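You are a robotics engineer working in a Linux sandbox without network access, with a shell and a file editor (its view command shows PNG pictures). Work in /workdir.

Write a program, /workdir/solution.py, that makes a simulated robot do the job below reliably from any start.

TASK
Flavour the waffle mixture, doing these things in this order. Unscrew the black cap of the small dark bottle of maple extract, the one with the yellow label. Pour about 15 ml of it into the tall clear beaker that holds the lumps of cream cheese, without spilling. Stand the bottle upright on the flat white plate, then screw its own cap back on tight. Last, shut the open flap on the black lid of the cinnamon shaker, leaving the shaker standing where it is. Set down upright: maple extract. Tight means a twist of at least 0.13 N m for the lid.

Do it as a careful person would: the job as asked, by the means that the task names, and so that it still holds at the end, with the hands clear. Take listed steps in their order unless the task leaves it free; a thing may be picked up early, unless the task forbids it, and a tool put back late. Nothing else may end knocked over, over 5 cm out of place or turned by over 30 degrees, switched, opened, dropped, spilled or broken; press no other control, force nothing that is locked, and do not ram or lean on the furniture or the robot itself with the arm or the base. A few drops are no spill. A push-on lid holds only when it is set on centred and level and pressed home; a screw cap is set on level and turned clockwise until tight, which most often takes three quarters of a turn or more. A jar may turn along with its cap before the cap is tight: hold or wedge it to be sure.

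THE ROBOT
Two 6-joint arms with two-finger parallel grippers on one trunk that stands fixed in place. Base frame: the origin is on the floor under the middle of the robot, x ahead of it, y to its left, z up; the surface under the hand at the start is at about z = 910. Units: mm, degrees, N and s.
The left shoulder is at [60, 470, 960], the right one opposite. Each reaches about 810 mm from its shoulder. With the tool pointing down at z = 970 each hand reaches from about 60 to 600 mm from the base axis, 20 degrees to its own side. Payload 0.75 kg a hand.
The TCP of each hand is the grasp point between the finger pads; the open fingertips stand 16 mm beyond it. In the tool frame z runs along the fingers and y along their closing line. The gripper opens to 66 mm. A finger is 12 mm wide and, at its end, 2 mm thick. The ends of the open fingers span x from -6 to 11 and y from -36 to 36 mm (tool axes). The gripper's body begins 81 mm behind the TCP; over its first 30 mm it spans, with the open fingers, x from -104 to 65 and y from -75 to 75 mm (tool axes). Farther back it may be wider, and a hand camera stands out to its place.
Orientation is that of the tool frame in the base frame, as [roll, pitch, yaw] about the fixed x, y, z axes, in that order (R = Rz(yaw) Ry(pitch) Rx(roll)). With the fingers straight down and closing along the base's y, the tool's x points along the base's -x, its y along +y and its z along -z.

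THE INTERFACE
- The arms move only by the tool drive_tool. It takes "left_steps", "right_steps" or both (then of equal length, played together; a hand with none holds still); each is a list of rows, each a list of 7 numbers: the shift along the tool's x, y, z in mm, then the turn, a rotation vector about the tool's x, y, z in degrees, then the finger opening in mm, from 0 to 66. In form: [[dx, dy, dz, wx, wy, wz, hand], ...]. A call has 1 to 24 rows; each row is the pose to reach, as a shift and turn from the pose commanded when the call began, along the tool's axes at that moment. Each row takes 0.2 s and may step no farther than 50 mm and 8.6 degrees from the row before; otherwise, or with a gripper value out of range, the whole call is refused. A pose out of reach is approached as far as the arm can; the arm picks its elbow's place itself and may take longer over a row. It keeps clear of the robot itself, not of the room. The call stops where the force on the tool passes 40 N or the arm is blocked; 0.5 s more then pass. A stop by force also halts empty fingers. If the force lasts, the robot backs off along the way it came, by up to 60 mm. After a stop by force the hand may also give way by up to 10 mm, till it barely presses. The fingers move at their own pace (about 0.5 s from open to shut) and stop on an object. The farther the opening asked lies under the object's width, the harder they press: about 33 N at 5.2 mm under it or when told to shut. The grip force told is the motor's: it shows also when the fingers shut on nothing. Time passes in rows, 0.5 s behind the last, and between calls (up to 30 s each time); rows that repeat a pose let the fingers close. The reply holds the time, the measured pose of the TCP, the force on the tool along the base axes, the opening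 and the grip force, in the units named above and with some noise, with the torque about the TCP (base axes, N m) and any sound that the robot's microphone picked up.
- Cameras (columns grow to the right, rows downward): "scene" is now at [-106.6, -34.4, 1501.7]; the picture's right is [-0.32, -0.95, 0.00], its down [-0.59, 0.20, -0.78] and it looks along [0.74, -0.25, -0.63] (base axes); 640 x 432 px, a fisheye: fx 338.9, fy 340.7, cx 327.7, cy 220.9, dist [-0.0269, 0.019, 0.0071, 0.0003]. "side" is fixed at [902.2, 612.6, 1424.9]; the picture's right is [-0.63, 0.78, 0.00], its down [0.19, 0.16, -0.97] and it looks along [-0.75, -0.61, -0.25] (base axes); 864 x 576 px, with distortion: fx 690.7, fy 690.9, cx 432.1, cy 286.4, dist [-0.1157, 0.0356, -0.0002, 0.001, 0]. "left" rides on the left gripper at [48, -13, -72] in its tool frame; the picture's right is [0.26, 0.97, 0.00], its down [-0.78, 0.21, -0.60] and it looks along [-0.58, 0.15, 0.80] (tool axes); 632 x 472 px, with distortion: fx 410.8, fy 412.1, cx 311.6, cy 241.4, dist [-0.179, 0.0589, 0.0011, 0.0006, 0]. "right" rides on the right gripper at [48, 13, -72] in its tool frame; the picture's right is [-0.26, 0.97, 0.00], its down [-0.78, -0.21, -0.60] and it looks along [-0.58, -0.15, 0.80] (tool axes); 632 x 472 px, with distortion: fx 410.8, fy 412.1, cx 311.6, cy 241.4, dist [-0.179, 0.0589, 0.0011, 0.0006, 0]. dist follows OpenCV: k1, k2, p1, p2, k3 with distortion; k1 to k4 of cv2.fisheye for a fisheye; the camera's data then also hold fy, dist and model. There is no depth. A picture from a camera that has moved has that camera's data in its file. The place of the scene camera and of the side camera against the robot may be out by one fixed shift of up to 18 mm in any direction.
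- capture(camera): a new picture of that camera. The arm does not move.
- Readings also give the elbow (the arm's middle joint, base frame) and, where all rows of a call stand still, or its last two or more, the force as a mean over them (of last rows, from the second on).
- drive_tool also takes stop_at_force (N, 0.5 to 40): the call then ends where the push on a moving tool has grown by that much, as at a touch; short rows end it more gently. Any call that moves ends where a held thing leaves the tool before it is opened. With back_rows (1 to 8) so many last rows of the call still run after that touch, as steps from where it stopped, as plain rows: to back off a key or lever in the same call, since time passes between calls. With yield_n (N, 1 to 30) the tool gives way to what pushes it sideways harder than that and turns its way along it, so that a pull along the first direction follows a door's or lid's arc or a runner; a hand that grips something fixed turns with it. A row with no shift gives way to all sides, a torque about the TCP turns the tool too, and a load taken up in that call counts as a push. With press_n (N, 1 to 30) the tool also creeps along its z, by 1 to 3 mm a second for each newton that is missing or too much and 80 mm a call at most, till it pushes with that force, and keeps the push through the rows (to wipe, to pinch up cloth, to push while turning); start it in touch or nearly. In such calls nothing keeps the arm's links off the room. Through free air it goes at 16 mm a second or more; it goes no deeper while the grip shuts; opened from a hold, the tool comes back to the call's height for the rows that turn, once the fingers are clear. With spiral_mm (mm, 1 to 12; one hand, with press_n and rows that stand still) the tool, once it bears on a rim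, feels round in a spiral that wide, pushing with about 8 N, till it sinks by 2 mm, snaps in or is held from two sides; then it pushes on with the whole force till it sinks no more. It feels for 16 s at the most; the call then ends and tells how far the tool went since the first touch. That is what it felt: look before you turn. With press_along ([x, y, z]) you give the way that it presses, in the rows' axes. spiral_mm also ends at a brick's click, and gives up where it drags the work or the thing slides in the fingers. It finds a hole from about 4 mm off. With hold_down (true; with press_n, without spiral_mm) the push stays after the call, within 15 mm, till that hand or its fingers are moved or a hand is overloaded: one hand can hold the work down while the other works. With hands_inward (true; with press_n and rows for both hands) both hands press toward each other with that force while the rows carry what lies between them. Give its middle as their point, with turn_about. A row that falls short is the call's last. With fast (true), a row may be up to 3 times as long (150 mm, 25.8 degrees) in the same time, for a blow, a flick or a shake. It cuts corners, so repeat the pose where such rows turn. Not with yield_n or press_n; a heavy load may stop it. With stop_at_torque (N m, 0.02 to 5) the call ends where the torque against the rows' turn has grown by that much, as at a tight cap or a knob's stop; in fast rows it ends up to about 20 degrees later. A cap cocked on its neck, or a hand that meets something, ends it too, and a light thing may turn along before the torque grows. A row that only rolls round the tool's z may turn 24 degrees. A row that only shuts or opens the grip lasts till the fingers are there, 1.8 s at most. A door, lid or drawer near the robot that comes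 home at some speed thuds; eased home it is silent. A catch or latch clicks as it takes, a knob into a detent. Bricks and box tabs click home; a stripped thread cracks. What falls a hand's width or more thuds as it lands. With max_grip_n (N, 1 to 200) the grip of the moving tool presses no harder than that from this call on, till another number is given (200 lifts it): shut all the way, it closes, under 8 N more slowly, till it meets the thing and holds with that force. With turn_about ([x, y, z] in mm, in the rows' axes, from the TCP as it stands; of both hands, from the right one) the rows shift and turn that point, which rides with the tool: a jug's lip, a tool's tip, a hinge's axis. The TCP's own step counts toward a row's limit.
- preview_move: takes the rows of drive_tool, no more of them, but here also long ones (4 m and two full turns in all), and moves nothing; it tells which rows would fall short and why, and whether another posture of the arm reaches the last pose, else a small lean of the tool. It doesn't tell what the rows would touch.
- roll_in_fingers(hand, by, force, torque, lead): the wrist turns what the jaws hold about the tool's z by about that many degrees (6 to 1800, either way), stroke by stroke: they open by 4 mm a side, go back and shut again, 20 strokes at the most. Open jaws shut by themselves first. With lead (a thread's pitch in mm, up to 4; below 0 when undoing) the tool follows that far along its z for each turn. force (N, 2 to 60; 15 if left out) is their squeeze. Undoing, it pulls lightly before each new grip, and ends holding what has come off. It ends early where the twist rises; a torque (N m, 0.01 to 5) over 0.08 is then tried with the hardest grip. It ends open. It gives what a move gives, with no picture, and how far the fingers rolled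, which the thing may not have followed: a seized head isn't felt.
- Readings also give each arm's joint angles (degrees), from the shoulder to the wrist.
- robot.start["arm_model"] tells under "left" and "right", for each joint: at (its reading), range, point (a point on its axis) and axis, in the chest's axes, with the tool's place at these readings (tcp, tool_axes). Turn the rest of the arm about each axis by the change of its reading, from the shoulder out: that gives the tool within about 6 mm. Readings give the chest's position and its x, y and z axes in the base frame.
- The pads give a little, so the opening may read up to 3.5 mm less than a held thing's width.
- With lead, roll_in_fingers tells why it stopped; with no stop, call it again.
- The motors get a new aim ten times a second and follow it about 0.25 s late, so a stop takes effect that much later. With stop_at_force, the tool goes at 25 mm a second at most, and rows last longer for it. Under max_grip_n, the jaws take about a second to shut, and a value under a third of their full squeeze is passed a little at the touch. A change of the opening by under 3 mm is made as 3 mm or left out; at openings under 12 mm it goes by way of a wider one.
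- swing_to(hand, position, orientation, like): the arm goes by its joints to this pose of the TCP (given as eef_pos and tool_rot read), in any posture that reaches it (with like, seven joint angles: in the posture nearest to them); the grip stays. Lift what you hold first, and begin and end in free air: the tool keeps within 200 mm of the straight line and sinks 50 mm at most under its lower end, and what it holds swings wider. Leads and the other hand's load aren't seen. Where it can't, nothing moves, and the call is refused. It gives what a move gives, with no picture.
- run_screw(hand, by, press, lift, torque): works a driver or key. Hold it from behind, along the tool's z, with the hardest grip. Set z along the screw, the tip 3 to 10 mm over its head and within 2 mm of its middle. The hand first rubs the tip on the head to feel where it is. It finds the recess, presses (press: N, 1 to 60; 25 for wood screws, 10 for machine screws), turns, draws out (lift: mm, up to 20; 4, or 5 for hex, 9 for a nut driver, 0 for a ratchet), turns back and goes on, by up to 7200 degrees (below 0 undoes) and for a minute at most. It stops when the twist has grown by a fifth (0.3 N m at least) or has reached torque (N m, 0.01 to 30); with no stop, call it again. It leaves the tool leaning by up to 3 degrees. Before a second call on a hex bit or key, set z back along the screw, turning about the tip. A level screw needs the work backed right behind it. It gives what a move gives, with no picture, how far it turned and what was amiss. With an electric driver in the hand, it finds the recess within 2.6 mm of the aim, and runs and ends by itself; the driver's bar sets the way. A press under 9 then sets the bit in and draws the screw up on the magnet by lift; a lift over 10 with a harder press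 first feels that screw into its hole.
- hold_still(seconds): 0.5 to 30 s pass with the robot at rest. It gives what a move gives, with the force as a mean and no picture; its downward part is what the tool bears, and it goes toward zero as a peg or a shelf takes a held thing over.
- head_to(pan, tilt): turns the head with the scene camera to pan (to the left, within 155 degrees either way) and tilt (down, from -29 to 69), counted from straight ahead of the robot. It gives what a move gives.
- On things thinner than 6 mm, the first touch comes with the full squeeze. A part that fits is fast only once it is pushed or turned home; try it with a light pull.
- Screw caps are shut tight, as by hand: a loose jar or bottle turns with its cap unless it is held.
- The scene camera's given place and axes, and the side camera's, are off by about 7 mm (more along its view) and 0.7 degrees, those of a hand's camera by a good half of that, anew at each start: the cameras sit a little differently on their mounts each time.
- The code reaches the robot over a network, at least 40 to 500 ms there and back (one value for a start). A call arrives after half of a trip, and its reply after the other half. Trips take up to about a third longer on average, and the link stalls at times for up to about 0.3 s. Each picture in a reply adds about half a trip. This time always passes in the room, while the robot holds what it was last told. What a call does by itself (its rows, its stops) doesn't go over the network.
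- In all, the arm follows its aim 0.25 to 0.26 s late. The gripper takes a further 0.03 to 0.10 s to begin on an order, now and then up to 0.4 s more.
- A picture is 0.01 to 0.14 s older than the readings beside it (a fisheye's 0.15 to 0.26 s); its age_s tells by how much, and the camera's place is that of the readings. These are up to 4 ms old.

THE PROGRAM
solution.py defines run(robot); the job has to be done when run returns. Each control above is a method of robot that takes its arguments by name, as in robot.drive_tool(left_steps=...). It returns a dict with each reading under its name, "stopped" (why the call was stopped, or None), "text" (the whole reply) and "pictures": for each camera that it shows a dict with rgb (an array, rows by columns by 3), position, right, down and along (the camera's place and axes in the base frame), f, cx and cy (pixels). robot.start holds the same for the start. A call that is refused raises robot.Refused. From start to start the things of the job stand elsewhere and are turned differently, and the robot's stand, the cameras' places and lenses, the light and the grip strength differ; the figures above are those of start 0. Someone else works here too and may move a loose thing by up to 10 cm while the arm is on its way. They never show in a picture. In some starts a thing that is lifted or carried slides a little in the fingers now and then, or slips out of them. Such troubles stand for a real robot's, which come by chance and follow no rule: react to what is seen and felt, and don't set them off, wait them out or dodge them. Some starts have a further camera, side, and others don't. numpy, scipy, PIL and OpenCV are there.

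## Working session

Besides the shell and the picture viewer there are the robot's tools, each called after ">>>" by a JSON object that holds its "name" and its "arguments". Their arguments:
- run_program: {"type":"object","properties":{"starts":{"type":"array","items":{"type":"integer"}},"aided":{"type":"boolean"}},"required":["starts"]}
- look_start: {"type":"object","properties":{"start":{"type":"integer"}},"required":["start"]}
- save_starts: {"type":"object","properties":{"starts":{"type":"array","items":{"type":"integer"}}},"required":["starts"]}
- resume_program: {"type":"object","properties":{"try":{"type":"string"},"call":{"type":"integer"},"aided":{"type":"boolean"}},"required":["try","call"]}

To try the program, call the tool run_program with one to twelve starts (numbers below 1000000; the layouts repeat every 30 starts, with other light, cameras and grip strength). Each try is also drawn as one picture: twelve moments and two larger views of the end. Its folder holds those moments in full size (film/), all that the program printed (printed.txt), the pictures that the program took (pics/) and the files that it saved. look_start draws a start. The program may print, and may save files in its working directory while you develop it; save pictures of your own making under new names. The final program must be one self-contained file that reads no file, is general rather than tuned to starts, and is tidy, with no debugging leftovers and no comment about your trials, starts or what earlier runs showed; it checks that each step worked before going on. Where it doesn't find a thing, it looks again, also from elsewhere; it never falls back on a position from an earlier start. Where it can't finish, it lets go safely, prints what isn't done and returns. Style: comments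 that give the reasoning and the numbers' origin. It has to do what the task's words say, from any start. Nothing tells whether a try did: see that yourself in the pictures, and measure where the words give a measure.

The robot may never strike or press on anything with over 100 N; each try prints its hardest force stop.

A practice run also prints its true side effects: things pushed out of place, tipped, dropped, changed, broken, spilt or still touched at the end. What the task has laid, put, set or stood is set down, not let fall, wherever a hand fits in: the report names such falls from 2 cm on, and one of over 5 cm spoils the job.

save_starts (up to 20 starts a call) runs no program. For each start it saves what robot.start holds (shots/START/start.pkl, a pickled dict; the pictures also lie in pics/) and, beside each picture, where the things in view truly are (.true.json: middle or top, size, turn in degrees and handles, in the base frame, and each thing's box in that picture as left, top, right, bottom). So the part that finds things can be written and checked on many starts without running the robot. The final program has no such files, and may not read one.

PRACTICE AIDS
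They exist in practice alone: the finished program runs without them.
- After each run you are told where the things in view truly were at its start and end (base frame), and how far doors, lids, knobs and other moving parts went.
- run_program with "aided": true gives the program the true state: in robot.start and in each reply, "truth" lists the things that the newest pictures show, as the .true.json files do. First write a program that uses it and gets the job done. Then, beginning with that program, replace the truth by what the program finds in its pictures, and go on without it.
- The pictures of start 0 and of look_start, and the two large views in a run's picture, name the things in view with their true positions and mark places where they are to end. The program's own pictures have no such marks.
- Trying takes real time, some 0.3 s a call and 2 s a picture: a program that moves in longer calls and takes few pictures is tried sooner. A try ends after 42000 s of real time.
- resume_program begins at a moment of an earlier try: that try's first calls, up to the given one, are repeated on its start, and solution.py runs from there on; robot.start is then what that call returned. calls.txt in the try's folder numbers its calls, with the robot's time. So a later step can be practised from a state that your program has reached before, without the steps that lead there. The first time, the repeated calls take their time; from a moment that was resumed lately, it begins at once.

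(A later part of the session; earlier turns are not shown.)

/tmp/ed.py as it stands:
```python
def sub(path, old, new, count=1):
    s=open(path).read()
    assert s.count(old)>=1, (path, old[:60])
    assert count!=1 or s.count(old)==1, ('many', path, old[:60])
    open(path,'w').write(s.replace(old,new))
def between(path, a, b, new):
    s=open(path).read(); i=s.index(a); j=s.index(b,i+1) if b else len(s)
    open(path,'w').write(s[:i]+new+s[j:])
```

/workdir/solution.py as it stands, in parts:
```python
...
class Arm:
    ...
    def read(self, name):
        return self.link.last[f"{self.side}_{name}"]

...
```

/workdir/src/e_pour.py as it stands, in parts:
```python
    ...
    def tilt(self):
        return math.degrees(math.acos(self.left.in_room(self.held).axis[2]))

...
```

View /workdir/m1.png

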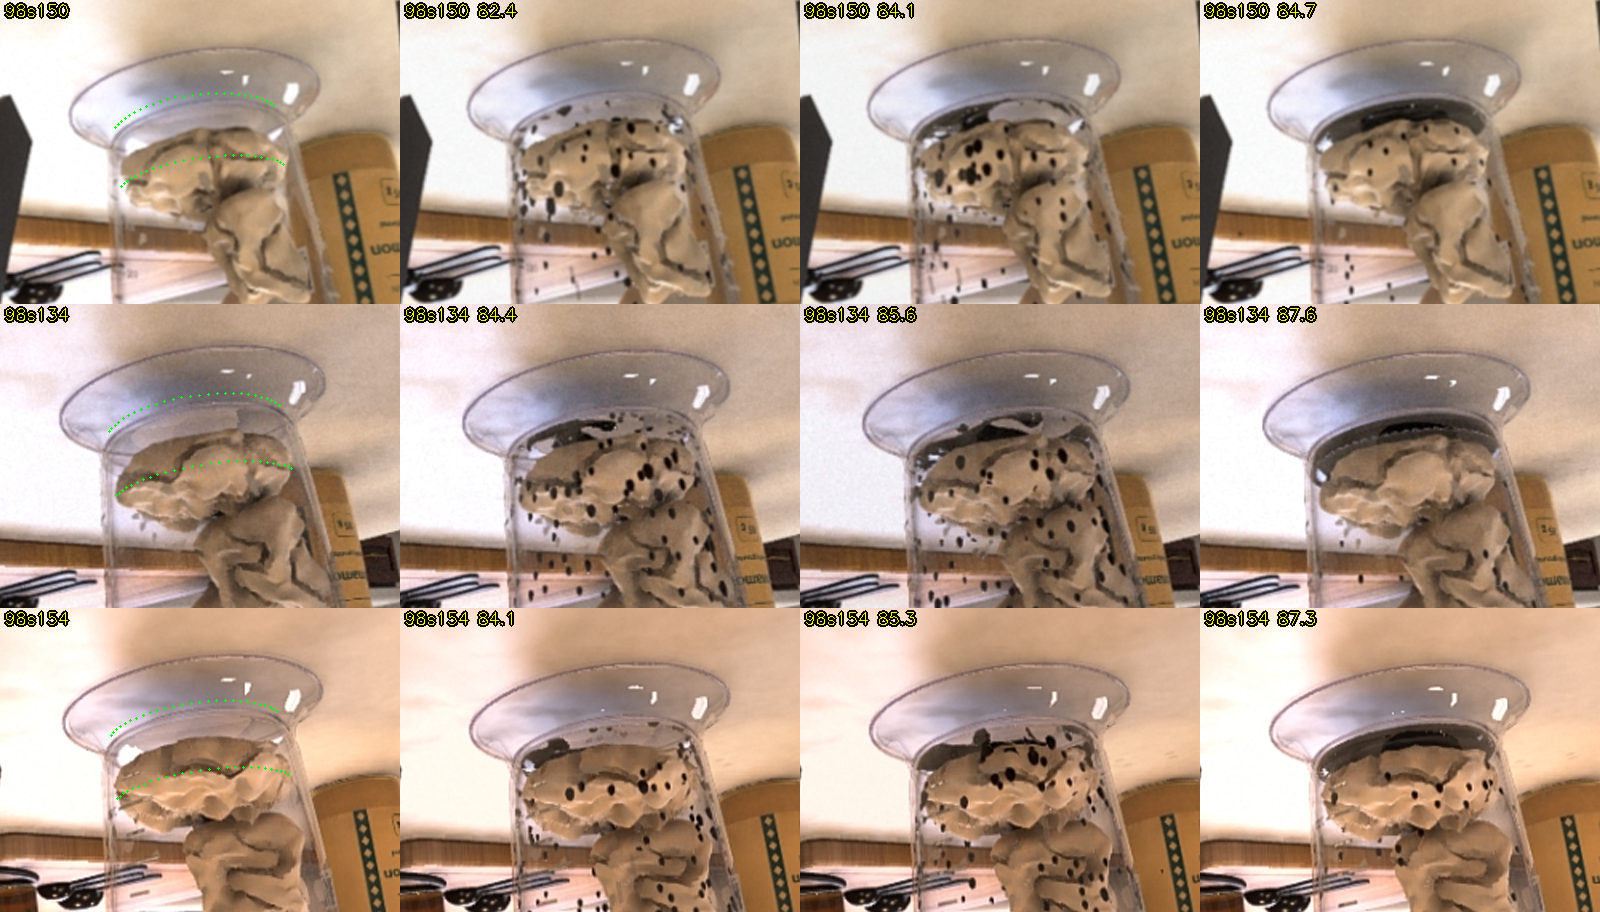

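```bash
cd /workdir; cmp solution.py final_097.py && echo same; cat src/e_pour.py
```

```text
same

    # ---- pouring

    def pour_pose(self, rim, height):
        """The left hand beside a rim, where rolling it tips the bottle's mouth over the opening."""
        left = self.left
        azimuth = left.azimuth(rim + POUR_SIDE * heading(left.azimuth(rim) + 90))
        beside = rim + POUR_SIDE * heading(azimuth + 90) - 6 * heading(azimuth)
        for pitch in (30, 25, 20):  # steeper keeps the gripper's body higher; flatter reaches farther
            joints = left.posture(beside + UP * HOVER + 30 * heading(azimuth), aim(azimuth, pitch), WRIST_DOWN)
            if joints is not None and joints[2] > 45:
                break
        return beside + UP * height, aim(azimuth, pitch)

    def line_up(self):
        """Bring the bottle over the rim. Each arm is up to 20 mm wrong about its own place, so the
        right hand's camera measures from bottle to beaker in one picture. Gives that camera's close
        view of the beaker's floor with the beaker, or None if the beaker is not where it was."""
        left, right = self.left, self.right
        self.survey("beaker")
        left.go(left.tcp + 110 * UP, left.axes, within=10, speed=100)
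        foot = self.place("beaker")
        tcp, axes = self.pour_pose(foot + UP * BEAKER_HEIGHT, HOVER)
        self.travel(left, tcp, axes, WRIST_DOWN, speed=120)
        axes = axes @ matrix(UP * READY_ROLL)
        left.go(tcp, axes, within=10)
        self.survey()
        if norm(self.place("beaker") - foot) > 20:
            return None
        azimuth = right.azimuth(foot)
        # The camera sits to one side, so this much aside it has the beaker between the fingers.
        aside = 1.6 * right.eye[1] * heading(azimuth + 90)
        self.travel(right, at_height(foot - 200 * heading(azimuth) + aside, 1075), aim(azimuth, 48), self.home[right])
        for reach in (50, 15, 15, 15, 15, 15, 15):
            view, believed = right.look(), left.in_room(self.held)
            beaker = view.find(BEAKER, foot, reach, lean=2, rise=20)
            bottle = view.find(UNCAPPED, believed.foot, 50, believed.axis, lean=5, rise=35)
            if beaker.score < 0.4 or bottle.score < 0.35:
                return None
            foot = beaker.foot
            miss = self.pour_pose(beaker.point(BEAKER_HEIGHT), POUR_HEIGHT)[0] - bottle.point(BODY_GRIP)
            if norm(flat(miss)) < 6 and abs(miss[2]) < 4:
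                break
            left.go(left.tcp + (flat(miss) if norm(flat(miss)) > 15 else miss), axes, within=2.5, speed=60)
        else:
            return None
        right.go(at_height(foot - 155 * heading(azimuth) + aside, COUNTER + 65), aim(azimuth, 52), within=8)
        self.link.call("hold_still", seconds=1)  # later pictures are compared with this one
        view = right.look()
        beaker = view.find(BEAKER, foot, 15, lean=2, rise=15)
        return (view, beaker) if beaker.score > 0.4 and norm(flat(beaker.foot - foot)) < 12 else None

    def tilt(self):
        return math.degrees(math.acos(self.left.in_room(self.held).axis[2]))

    def tip(self, degrees):
        if not self.left.drive(self.left.order + self.left.rolled(degrees), turn=20, rest=2):
            raise Trouble("the left hand was stopped while it poured")

    def dose(self, view, beaker):
        """Tip the bottle bit by bit while the extract gathers under the cheese. How full the bottle
        is only decides when it begins to run; from then on a degree of tilt gives 2.1 ml. 15 ml stand
        4 mm deep, too little to read against the cheese; but the pool closes over the floor at 10 ml."""
        wall = np.array([ring(34, height, range(-65, 66)) for height in np.arange(10, 34, 0.25)])
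        wall = beaker.foot + wall @ view.frame(beaker.foot, beaker.axis)
        empty = view.at(view.light, wall)
        in_sight = np.isfinite(empty).all(0)
        if in_sight.mean() < 0.5:
            raise Trouble("cannot see the beaker's floor")

        def covered():
            """The share that has turned dark of the 6 mm of floor that show before the cheese."""
            now = self.right.look()
            dark = 0.25 * (now.at(now.light, wall) < 0.55 * empty).sum(0)[in_sight]
            return np.minimum(dark / 6, 1).mean()

        self.tip(20)
        while (pool := covered()) < 0.05:
            if self.tilt() > 110:
                raise Trouble("nothing has reached the beaker")
            self.tip(3)
        utmost = self.tilt() + 7.5  # 16 ml past the first drops are enough, whatever is seen
        while pool < POOL_CLOSED and self.tilt() < utmost - 1:
            self.tip(2 if pool < 0.3 else 1.2)
            pool = covered()
        self.tip(np.clip(utmost - self.tilt(), 0, 2.5))  # the last 5 ml
        return covered

    def back_to_station(self):
        """There the left hand hides nothing from the scene camera."""
        left = self.left
        self.go_home(self.right)
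        tcp, axes = left.forward(self.station[left])[:2]
        if norm(tcp - left.tcp) > 20:
            self.travel(left, tcp + 110 * UP, axes, WRIST_UP, speed=120)
            left.go(tcp, axes, speed=80)
        left.check_hold(2 * BOTTLE_RADIUS)

    def pour(self):
        left = self.left
        for _ in range(4):
            if sight := self.line_up():
                break
            left.go(at_height(left.tcp, COUNTER + BEAKER_HEIGHT + HOVER), left.axes, within=10, speed=60)
            self.back_to_station()
        else:
            raise Trouble("cannot line the bottle up with the beaker")
        ready = left.order
        try:
            covered = self.dose(*sight)
            self.link.call("hold_still", seconds=0.5)
        finally:
            left.drive(ready)
            left.go(left.tcp + UP * (HOVER - POUR_HEIGHT), left.axes @ matrix(UP * -READY_ROLL), within=10, speed=60)
        if covered() < POOL_CLOSED:
            raise Trouble("too little has reached the beaker")
```

```bash
cd /workdir; cat dev/dose.py; echo ------; cat dev/x4.py; echo ------; cat dev/x5.py; echo -----; cat dev/build.py; ls /tmp/ed.py; ls runs | tail -30
```

```text
import sys,re,glob
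for run in sorted(glob.glob(f'/workdir/runs/{int(sys.argv[1]):03d}_start*')):
    L=open(run+'/log.txt').read().split('\n'); out=[]
    for l in L:
        m=re.match(r'\s+tip \d+ t \S+ tilt (\S+).* t(\d+)',l)
        if m: out.append(['%s/%s'%(m[1],m[2])])
        m=re.match(r'\s+band \d+ \[(.*)\] mean (\S+) seen (\S+)',l)
        if m: out[-1].append('%s,%s'%(m[1].split()[0],m[2]))
    print(run[-3:],' '.join(o[0]+':'+';'.join(o[1:]) for o in out if o[1:]!=['0.,0.0']))
------
def finish(job):
    job.withdraw(45); job.see_bottle(CAPPED,Found(job.stood,UP,1.0),True); job.go_home(job.right)
def fetch_cap(job): job.pick_cap(); job.set_cap_on()
def capshot(job):
    a=job.right; v=a.look(); b=a.in_room(job.hanging); f=a.in_hand(v.find(CAP,b.foot-4*UP,5,lean=3,rise=10)); print('cap in hand',f.foot,f.axis*57.3,'believed',job.hanging.foot,tru())
def t(job): job.link.look('scene'); print(tru()); show(job.right)
def prep(job):
    job.link.call("head_to", pan=HEAD[0], tilt=HEAD[1]); job.link.call("hold_still", seconds=0.5); job.survey(*THINGS)
_ll=Job.look_at_lid
def _ll2(self):
    r=_ll(self); print('   lid',r[0],'forward %.0f size %.2f'%(bearing(r[1]),norm(r[1])),'pitch %.0f'%math.degrees(math.asin(-r[2][2,2])),[(k,t['centre']) for k,t in DEV['truth'].items() if 'flap' in k or 'shaker cap' in k]); return r
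Job.look_at_lid=_ll2
def relook(job): job.look_at_lid()

_hc=Job.hang_cap
def _hc2(self,b): _hc(self,b); print('   hang_cap %.1f'%b)
Job.hang_cap=_hc2
_hb=Job.hand_back
def _hb2(self): _hb(self); print('   handed back',DEV['n'],DEV['t'],self.right.tcp,tru())
Job.hand_back=_hb2
_tip=Job.tip
def _tip2(self,d): t=_time.time(); _tip(self,d); print('   tip',DEV['n'],'t',DEV['t'],'tilt %.1f'%self.tilt(),'real %d'%(_time.time()-t),tru('maple extract bottle'))
Job.tip=_tip2
_at=View.at
def _at2(self,im,P):
    r=_at(self,im,P)
    if P.shape==(96,131,3):
        if 'empty' not in DEV or DEV['empty'][0] is not P: DEV['empty']=(P,r)
        else:
            e=DEV['empty'][1]; b=.25*(r<.55*e).sum(0)[np.isfinite(e).all(0)]; print('      band',DEV['n'],np.percentile(b,[10,25,50,75]),'mean %.1f'%b.mean(),'seen %.2f'%np.isfinite(e).all(0).mean())
    return r
View.at=_at2

_sd=Job.set_down
def _sd2(self,*a,**k):
    r=_sd(self,*a,**k); print('   stood',r); return r
Job.set_down=_sd2
_co=Job.centre_on
def _co2(self,shape,b,grip,standing=False):
    n=DEV['n']; t=self.right.tcp; r=_co(self,shape,b,grip,standing); s=self.right.in_hand(r)
    print('   centred',SHAPES[id(shape)],'calls',DEV['n']-n,'moved',self.right.tcp-t,'miss',s.point(grip),'lean',s.axis[:2]*57.3,'sc %.2f'%r.score); return r
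Job.centre_on=_co2
_fm=Job.find_mouth
def _fm2(self):
    s=self.stood; r=_fm(self); DEV['mouth']=r; print('   mouth moved',(self.stood-s)@self.down(s,UNWOUND)); return r
Job.find_mouth=_fm2
_cd=Job.cap_depth
def _cd2(self):
    r=_cd(self); print('   seen_depth %.1f'%r); return r
Job.cap_depth=_cd2
_sc=Job.set_cap_on
def _sc2(self):
    _sc(self); print('   seated depth %.1f'%(self.right.tcp[2]-self.stood[2]-79)); self.link.look('scene'); print('== set_cap_on',DEV['n'],tru()); print('   mouth err',((self.right.tcp-DEV['mouth'])@self.right.axes)[:2])
Job.set_cap_on=_sc2

def trace(job):
    c=Link.call
    def _t(self,name,**kw):
        r=c(self,name,**kw)
        if 'clock' in r: print('    ~',DEV['n'],'L',job.left.tcp,job.left.axes[:,0]*57.3,'R',job.right.tcp,job.right.gap,tru('maple extract bottle'))
        return r
    Link.call=_t
    s=Arm.set_fingers
    def _s(self,o):
        if o==0: self.link.look('right'); self.link.look('left')
        s(self,o)
    Arm.set_fingers=_s

_lal=Job.look_at_load
def _lal2(self):
    r=_lal(self); print('   load slid %.1f'%r,self.hanging.foot,self.hanging.axis*57.3,tru('maple extract bottle')); return r
Job.look_at_load=_lal2
_cg=Job.choose_grasp
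def _cg2(self,*a):
    t=_time.process_time(); r=_cg(self,*a); print('   way',r,'cpu %.1f'%(_time.process_time()-t),'bias',self.bias); return r
Job.choose_grasp=_cg2
------

def dump(job):
    left=job.left
    if left.tcp[0]>250:
        job.go_home(job.right)
        left.travel(left.needed(left.forward(job.station[left])[0]+UP*110,left.forward(job.station[left])[1],WRIST_UP),[CLUTTER,*job.tall_things()])
    else: left.go(left.tcp+110*UP,left.axes,within=10)
    o=left.order
    left.drive(left.order+left.rolled(160),turn=60); job.link.call('hold_still',seconds=6)
    left.drive(o,turn=60)
-----
# usage: build.py step,step,... [run:step to resume after] [extra.py]
import sys,glob,base64,pickle
src=''.join(open(f).read() for f in sorted(glob.glob('/workdir/src/[a-z]_*.py')))
if len(sys.argv)<2: open('/workdir/solution.py','w').write(src); print('final',src.count('\n')); sys.exit()
state=''; extra=''; verbose=False; watch=False
for a in sys.argv[2:]:
    if a.endswith('.py'): extra+=open(a).read()
    elif a=='-v': verbose=True
    elif a=='-w': watch=True
    else:
        r,s=a.split(':'); f=glob.glob(f'/workdir/runs/{r}*/state_{s}.pkl')[0]; b=open(f,'rb').read(); state=base64.b64encode(b).decode(); print('resume',f.split('/')[3],'call',pickle.loads(b)['n'])
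open('/workdir/solution.py','w').write(src+open('/workdir/dev/hooks.py').read()+f'\nVERBOSE={verbose}\nWATCH={watch}\nPLAN={sys.argv[1].split(",")!r}\nSTATE={state!r}\n'+extra)
/tmp/ed.py
092_start188
093_start188
094_start31
094_start32
094_start39
094_start41
094_start53
094_start57
095_start188
096_start188
097_start192
097_start193
097_start194
097_start195
097_start196
097_start197
097_start198
097_start199
097_start200
097_start201
097_start202
097_start203
098_start133
098_start134
098_start136
098_start138
098_start139
098_start150
098_start152
098_start154
```

```bash
cd /workdir; python3 dev/dose.py 98; echo; for r in runs/0[0-9][0-9]_start1[345]*; do if grep -q 'band' $r/log.txt 2>/dev/null; then echo -n "${r#runs/} "; fi; done; echo; grep -n POOL_CLOSED src/*.py
```

```text
133 75.0/78:0.,0.1 77.7/81:0.,1.9 78.7/82:0.,1.8 80.4/84:0.,2.4 81.5/85:0.,3.7 82.3/86:3.,7.0 84.5/88:6.5,8.2
134 81.0/81:0.,0.4 82.4/82:0.,1.1 84.4/84:0.,2.5 85.6/85:1.,4.5 87.6/87:6.,7.5
136 72.3/79:0.,0.1 74.8/82:0.,0.6 76.7/84:0.,0.7 78.6/86:0.,2.8 79.4/86:2.2,5.4 81.5/88:3.8,7.2
138 73.3/76:0.,0.3 75.5/78:0.,1.3 77.6/80:0.,1.0 79.0/82:0.2,4.3 80.3/83:3.8,6.2 82.5/85:6.5,8.1
139 83.5/82:0.,1.1 85.0/84:0.,1.3 86.6/85:0.,3.2 87.6/86:1.8,5.6 89.9/89:6.5,7.4
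150 77.3/76:0.,0.5 79.0/78:0.,0.5 80.8/79:0.,0.9 82.4/81:0.,0.6 84.1/83:0.,3.4 84.7/83:3.,7.5
152 85.7/82:0.,1.2 87.6/84:0.,1.0 88.9/86:0.,3.3 90.0/87:2.,6.0 92.2/89:3.,7.2
154 78.1/79:0.,0.1 80.5/82:0.,1.8 82.2/83:0.,1.6 84.1/85:0.,2.0 85.3/86:1.5,5.0 87.3/88:5.,7.5

064_start130 064_start131 064_start132 067_start133 067_start134 067_start135 067_start136 067_start137 067_start138 067_start139 067_start150 067_start151 067_start152 067_start153 067_start154 069_start151 070_start133 070_start134 070_start135 070_start136 070_start137 070_start138 070_start139 070_start150 070_start152 070_start153 070_start154 070_start155 098_start133 098_start134 098_start136 098_start138 098_start139 098_start150 098_start152 098_start154 
src/d_job.py:32:POOL_CLOSED = 0.7  # the dark share of the beaker's floor; glints on the ripples take up to a fifth
src/e_pour.py:83:        while pool < POOL_CLOSED and self.tilt() < utmost - 1:
src/e_pour.py:115:        if covered() < POOL_CLOSED:
```

```bash
cd /workdir; ls runs/098_start150 runs/098_start150/pics | head -80; grep -n -A3 -B1 'tip' runs/098_start150/log.txt | cut -c1-200 | tail -60
```

```text
runs/098_start150:
calls.txt
film
film.png
log.pkl
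log.txt
looks.pkl
pics
printed.txt
solution.py
state_dump.pkl
state_fetch_bottle.pkl
state_hand_to_left.pkl
state_park_cap.pkl
state_pour.pkl
state_unscrew.pkl

runs/098_start150/pics:
000_left.json
000_left.png
000_right.json
000_right.png
000_scene.json
000_scene.png
000_side.json
000_side.png
003_scene.json
003_scene.png
004_scene.json
004_scene.png
007_scene.json
007_scene.png
008_right.json
008_right.png
012_right.json
012_right.png
015_right.json
015_right.png
021_right.json
021_right.png
025_scene.json
025_scene.png
051_scene.json
051_scene.png
053_scene.json
053_scene.png
054_right.json
054_right.png
056_right.json
056_right.png
062_right.json
062_right.png
067_right.json
067_right.png
071_right.json
071_right.png
075_left.json
075_left.png
079_left.json
079_left.png
081_left.json
081_left.png
090_right.json
090_right.png
100_right.json
100_right.png
110_scene.json
110_scene.png
130_scene.json
130_scene.png
137_scene.json
137_scene.png
139_right.json
139_right.png
142_right.json
142_right.png
145_right.json
145_right.png
149_right.json
149_right.png
45-   find (126, 'right') BEAKER 0.70 [367.6  76.  902.2] d [ 1.2 -1.   4.5] lean [ 0.9 -0.8]
46:   tip 127 t 181.3 tilt 60.0 real 10 maple  [429.0, 113.0, 1154.0] y-31.0 t59 | rel 36
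47-      band 128 [0. 0. 0. 0.] mean 0.0 seen 1.00
48:   tip 129 t 182.9 tilt 62.7 real 12 maple  [429.0, 114.0, 1153.0] y-31.0 t61 | rel 36
49-      band 130 [0. 0. 0. 0.] mean 0.0 seen 1.00
50:   tip 131 t 184.5 tilt 64.7 real 10 maple  [428.0, 113.0, 1152.0] y-32.0 t63 | rel 37
51-      band 132 [0. 0. 0. 0.] mean 0.0 seen 1.00
52:   tip 133 t 186.0 tilt 67.3 real 14 maple  [428.0, 114.0, 1152.0] y-33.0 t66 | rel 38
53-      band 134 [0. 0. 0. 0.] mean 0.0 seen 1.00
54:   tip 135 t 187.5 tilt 69.7 real 21 maple  [427.0, 113.0, 1151.0] y-34.0 t68 | rel 39
55-      band 136 [0. 0. 0. 0.] mean 0.0 seen 1.00
56:   tip 137 t 189.1 tilt 72.1 real 22 maple  [426.0, 113.0, 1150.0] y-35.0 t71 | rel 40
57-      band 138 [0. 0. 0. 0.] mean 0.0 seen 1.00
58:   tip 139 t 190.6 tilt 75.0 real 34 maple  [426.0, 113.0, 1149.0] y-36.0 t74 | rel 41
59-      band 140 [0. 0. 0. 0.] mean 0.0 seen 1.00
60:   tip 141 t 192.2 tilt 77.3 real 31 maple  [425.0, 113.0, 1148.0] y-37.0 t76 | rel 42
61-      band 142 [0. 0. 0. 0.] mean 0.5 seen 1.00
62:   tip 143 t 193.8 tilt 79.0 real 40 maple  [425.0, 113.0, 1148.0] y-38.0 t78 | rel 43
63-      band 144 [0. 0. 0. 0.] mean 0.5 seen 1.00
64:   tip 145 t 195.3 tilt 80.8 real 50 maple  [424.0, 113.0, 1147.0] y-39.0 t79 | rel 44
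65-      band 146 [0.  0.  0.  1.8] mean 0.9 seen 1.00
66:   tip 147 t 196.9 tilt 82.4 real 71 maple  [424.0, 113.0, 1146.0] y-39.0 t81 | rel 44
67-      band 148 [0.  0.  0.  1.2] mean 0.6 seen 1.00
68:   tip 149 t 198.5 tilt 84.1 real 85 maple  [425.0, 114.0, 1145.0] y-39.0 t83 | rel 44
69-      band 150 [0.  0.  1.8 6.1] mean 3.4 seen 1.00
70:   tip 151 t 200.1 tilt 84.7 real 84 maple  [424.0, 114.0, 1144.0] y-40.0 t83 | rel 45
71-      band 155 [3.  7.5 8.  8.8] mean 7.5 seen 1.00
72-== pour call 155 t 204.8 real 823 maple  [446.0, 123.0, 1191.0] y-21.0 t32 | lid [416.0, -624.0, 919.0] y5.0 t0 | rel 26
73-== dump call 162 t 227.4 real 271 maple  [119.0, -41.0, 1130.0] y-63.0 t1 | lid [416.0, -624.0, 919.0] y5.0 t0 | rel 68
```

```bash
cd /workdir; for n in 64 67 69 70; do echo run $n; python3 dev/dose.py $n; done
```

```text
run 64
120 78.3/76:0.,1.1 79.8/78:0.,0.8 82.1/80:0.,1.5 82.8/81:0.,4.4 83.7/82:2.,6.4 84.6/83:2.8,7.1 86.1/84:5.2,7.2 87.3/85:7.2,8.5
122 80.4/77:0.,1.0 82.5/79:0.,1.3 84.1/80:0.2,3.2 85.0/81:0.,3.4 85.9/82:0.8,5.6 87.1/83:3.8,6.6 88.3/85:3.2,6.8
123 70.1/75:0.,0.4 71.9/77:0.,1.7 73.8/79:0.,2.5 74.6/80:0.,1.7 75.6/81:0.,4.0 76.9/82:6.,7.8 78.1/83:6.,7.7
124 75.1/77:0.,0.3 76.5/78:0.,1.0 78.3/80:0.,1.1 79.8/81:0.,3.0 80.6/82:1.5,6.0 81.5/83:2.,7.2 82.7/84:0.,7.0 83.7/85:7.2,8.4 84.9/86:7.8,8.7
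125 78.2/80:0.,1.3 79.8/81:0.,1.4 81.5/83:0.,4.2 82.6/84:0.,5.2 83.7/85:4.,7.2 84.7/86:6.5,7.7
126 73.0/76:0.,0.1 75.6/78:0.,0.7 77.3/80:0.,1.0 78.8/81:0.,1.9 79.9/82:0.,4.4 81.0/84:0.2,5.9 82.1/85:0.,6.2 83.0/86:2.8,7.2 84.0/87:3.8,7.1 85.1/88:6.5,8.1
127 75.3/80:0.,0.3 77.9/83:0.,2.0 78.9/84:0.,3.3 79.8/85:0.,4.4 80.9/86:2.2,5.2 81.9/87:5.,7.4 83.2/88:5.5,7.5
128 77.6/80:0.,0.1 80.5/83:0.,2.4 81.3/84:0.,3.0 82.2/85:0.,4.2 83.5/86:3.5,7.5 84.6/87:7.,8.1
129 82.5/78:0.,0.6 84.1/79:0.,3.2 85.4/80:0.,2.3 86.2/81:0.,2.7 87.8/83:0.,1.7 88.6/84:3.,6.7 90.2/85:7.5,8.1
130 74.9/76:0.,0.1 77.5/79:0.,1.0 79.6/81:0.,1.2 81.2/82:0.,1.5 81.9/83:0.,4.0 83.2/84:3.8,6.1 84.7/86:6.,7.3
131 73.0/77:0.,0.8 74.6/78:0.,0.5 76.3/80:0.,1.3 77.3/81:0.,4.9 78.4/82:7.,8.1 79.6/83:7.,8.0
132 68.3/76:0.,0.1 71.0/79:0.,0.9 72.6/80:0.,1.9 74.8/82:0.,3.8 75.8/83:4.2,7.2 77.1/85:6.8,8.2
run 67
133 77.7/80:0.,0.2 80.4/83:0.,1.7 82.0/84:2.8,5.7 83.0/85:4.5,6.9 84.1/87:4.8,7.4
134 80.6/80:0.,0.2 83.3/83:0.,2.0 84.3/84:0.,2.6 85.5/85:0.2,5.3 86.4/86:2.5,6.6 87.4/87:1.,6.6 88.5/88:0.8,7.2 89.7/89:2.5,7.4 90.7/90:5.5,8.6 91.7/91:6.5,7.8
135 82.9/79:0.,0.1 85.1/81:0.,1.0 87.1/83:0.,0.8 89.0/85:0.,4.6 89.8/86:5.,7.3 91.1/87:7.2,8.1
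136 77.9/83:0.,0.8 79.8/85:0.,0.7 81.5/86:0.,4.0 82.2/87:0.,4.2 83.5/88:4.,7.1 84.8/90:6.,7.4
137 77.8/80:0.,0.1 80.3/82:0.,2.5 81.1/83:0.,3.8 82.5/84:0.,5.9 83.4/85:1.2,6.9 84.5/86:6.2,8.4 85.5/87:7.2,8.2
138 75.5/78:0.,0.7 77.1/79:0.,1.8 78.7/81:0.,2.2 79.7/82:0.,3.2 80.9/83:3.,6.8 82.2/84:7.,7.7
139 83.1/82:0.,1.4 84.9/84:0.,1.9 86.7/86:0.,3.9 87.2/86:5.5,7.0 89.1/88:5.2,7.2
150 78.0/77:0.,0.1 80.3/79:0.,1.4 82.2/81:0.,0.6 83.8/83:0.,3.2 84.7/84:1.8,5.7 85.9/85:2.2,7.2 86.6/86:4.8,7.8 88.2/87:7.,7.8
151 77.2/80:0.,0.5 78.9/82:0.,1.6 80.5/84:0.,2.7 82.0/85:0.,3.7 83.0/86:2.,5.8 84.2/87:6.2,7.4 85.4/88:7.,8.3
152 83.7/80:0.,0.2 85.9/83:0.,0.8 87.7/85:0.,2.2 88.9/86:0.,2.8 89.8/87:2.5,6.1 91.4/88:3.2,6.5 92.2/89:6.8,7.9
153 80.5/80:0.,0.1 83.1/82:0.,1.8 84.8/84:0.,1.2 86.5/86:4.5,6.8 87.6/87:6.,7.6
154 80.5/81:0.,0.5 82.6/83:0.,1.6 84.3/85:0.,3.9 85.2/86:4.5,6.5 86.4/87:7.2,7.9
run 69
151 76.9/79:0.,0.1 79.4/82:0.,2.4 80.5/83:0.,1.1 82.4/85:0.,3.7 83.7/86:6.,7.1 85.7/88:6.8,8.3
run 70
133 77.6/81:0.,1.2 79.0/82:0.,0.5 80.7/84:0.,2.8 82.0/85:0.,5.5 82.8/86:5.5,7.1 84.6/88:7.2,8.4
134 80.6/80:0.,0.5 82.5/82:0.,1.6 84.4/84:0.,1.5 86.0/86:3.8,6.5 87.8/87:2.8,7.0
135 83.1/79:0.,0.4 84.9/81:0.,2.4 86.0/82:0.,1.4 87.5/84:0.,2.5 88.9/85:0.,5.2 89.8/86:7.,8.2 90.6/87:7.2,8.1
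136 77.9/83:0.,0.8 79.4/84:0.,0.5 81.4/86:0.,3.8 82.2/87:0.,5.1 84.4/89:6.8,7.6
137 80.2/82:0.,2.1 81.2/83:0.,3.3 82.1/84:1.2,5.1 84.1/86:6.8,8.3
138 73.2/75:0.,0.1 75.5/77:0.,0.2 78.2/80:0.,0.6 79.7/81:0.5,3.6 81.0/83:0.,5.9 83.0/85:6.,7.8
139 80.6/79:0.,0.3 83.0/82:0.,1.7 84.7/83:0.,2.4 85.8/85:0.,3.5 86.9/86:1.8,4.0 87.9/87:3.5,5.8 89.6/88:5.,7.0
150 78.1/76:0.,0.4 79.9/78:0.,1.2 81.6/80:0.,1.0 83.3/82:0.,1.2 84.9/83:0.,4.4 85.7/84:3.5,7.5
152 83.2/80:0.,0.1 85.9/82:0.,1.1 87.8/84:0.,1.7 89.2/86:0.,4.5 90.7/87:1.8,5.7 92.4/89:5.,7.4
153 80.1/81:0.,0.6 82.0/83:0.,1.0 83.7/84:2.5,4.7 85.5/86:6.2,7.5
154 80.7/82:0.,1.3 82.3/84:0.,2.5 83.3/85:0.,3.5 84.4/86:0.,5.9 86.4/88:6.2,7.6
155 72.8/74:0.,0.1 77.8/79:0.,1.6 79.8/81:0.,1.9 80.6/82:0.,4.2 81.6/83:3.,5.5 83.5/84:4.5,6.8
```

```bash
cd /workdir; cat > /tmp/e1.py <<'EOF'
exec(open('/tmp/ed.py').read())
sub('src/e_pour.py',
"""        utmost = self.tilt() + 7.5  # 16 ml past the first drops are enough, whatever is seen
""",
"""        # Stray drops may come 2 degrees before the stream, and 16 ml of that are enough, whatever is seen.
        utmost = self.tilt() + 2 + 7.5
""")
EOF
cat /tmp/ed.py; python3 /tmp/e1.py; grep -n -B2 -A6 'Stray drops' src/e_pour.py; python3 dev/build.py fetch_bottle,hand_to_left,unscrew,park_cap,pour,dump dev/x4.py dev/x5.py; python3 -m py_compile solution.py && echo ok
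```

```text
def sub(path, old, new, count=1):
    s=open(path).read()
    assert s.count(old)>=1, (path, old[:60])
    assert count!=1 or s.count(old)==1, ('many', path, old[:60])
    open(path,'w').write(s.replace(old,new))
def between(path, a, b, new):
    s=open(path).read(); i=s.index(a); j=s.index(b,i+1) if b else len(s)
    open(path,'w').write(s[:i]+new+s[j:])
80-                raise Trouble("nothing has reached the beaker")
81-            self.tip(3)
82:        # Stray drops may come 2 degrees before the stream, and 16 ml of that are enough, whatever is seen.
83-        utmost = self.tilt() + 2 + 7.5
84-        while pool < POOL_CLOSED and self.tilt() < utmost - 1:
85-            self.tip(2 if pool < 0.3 else 1.2)
86-            pool = covered()
87-        self.tip(np.clip(utmost - self.tilt(), 0, 2.5))  # the last 5 ml
88-        return covered
ok
```

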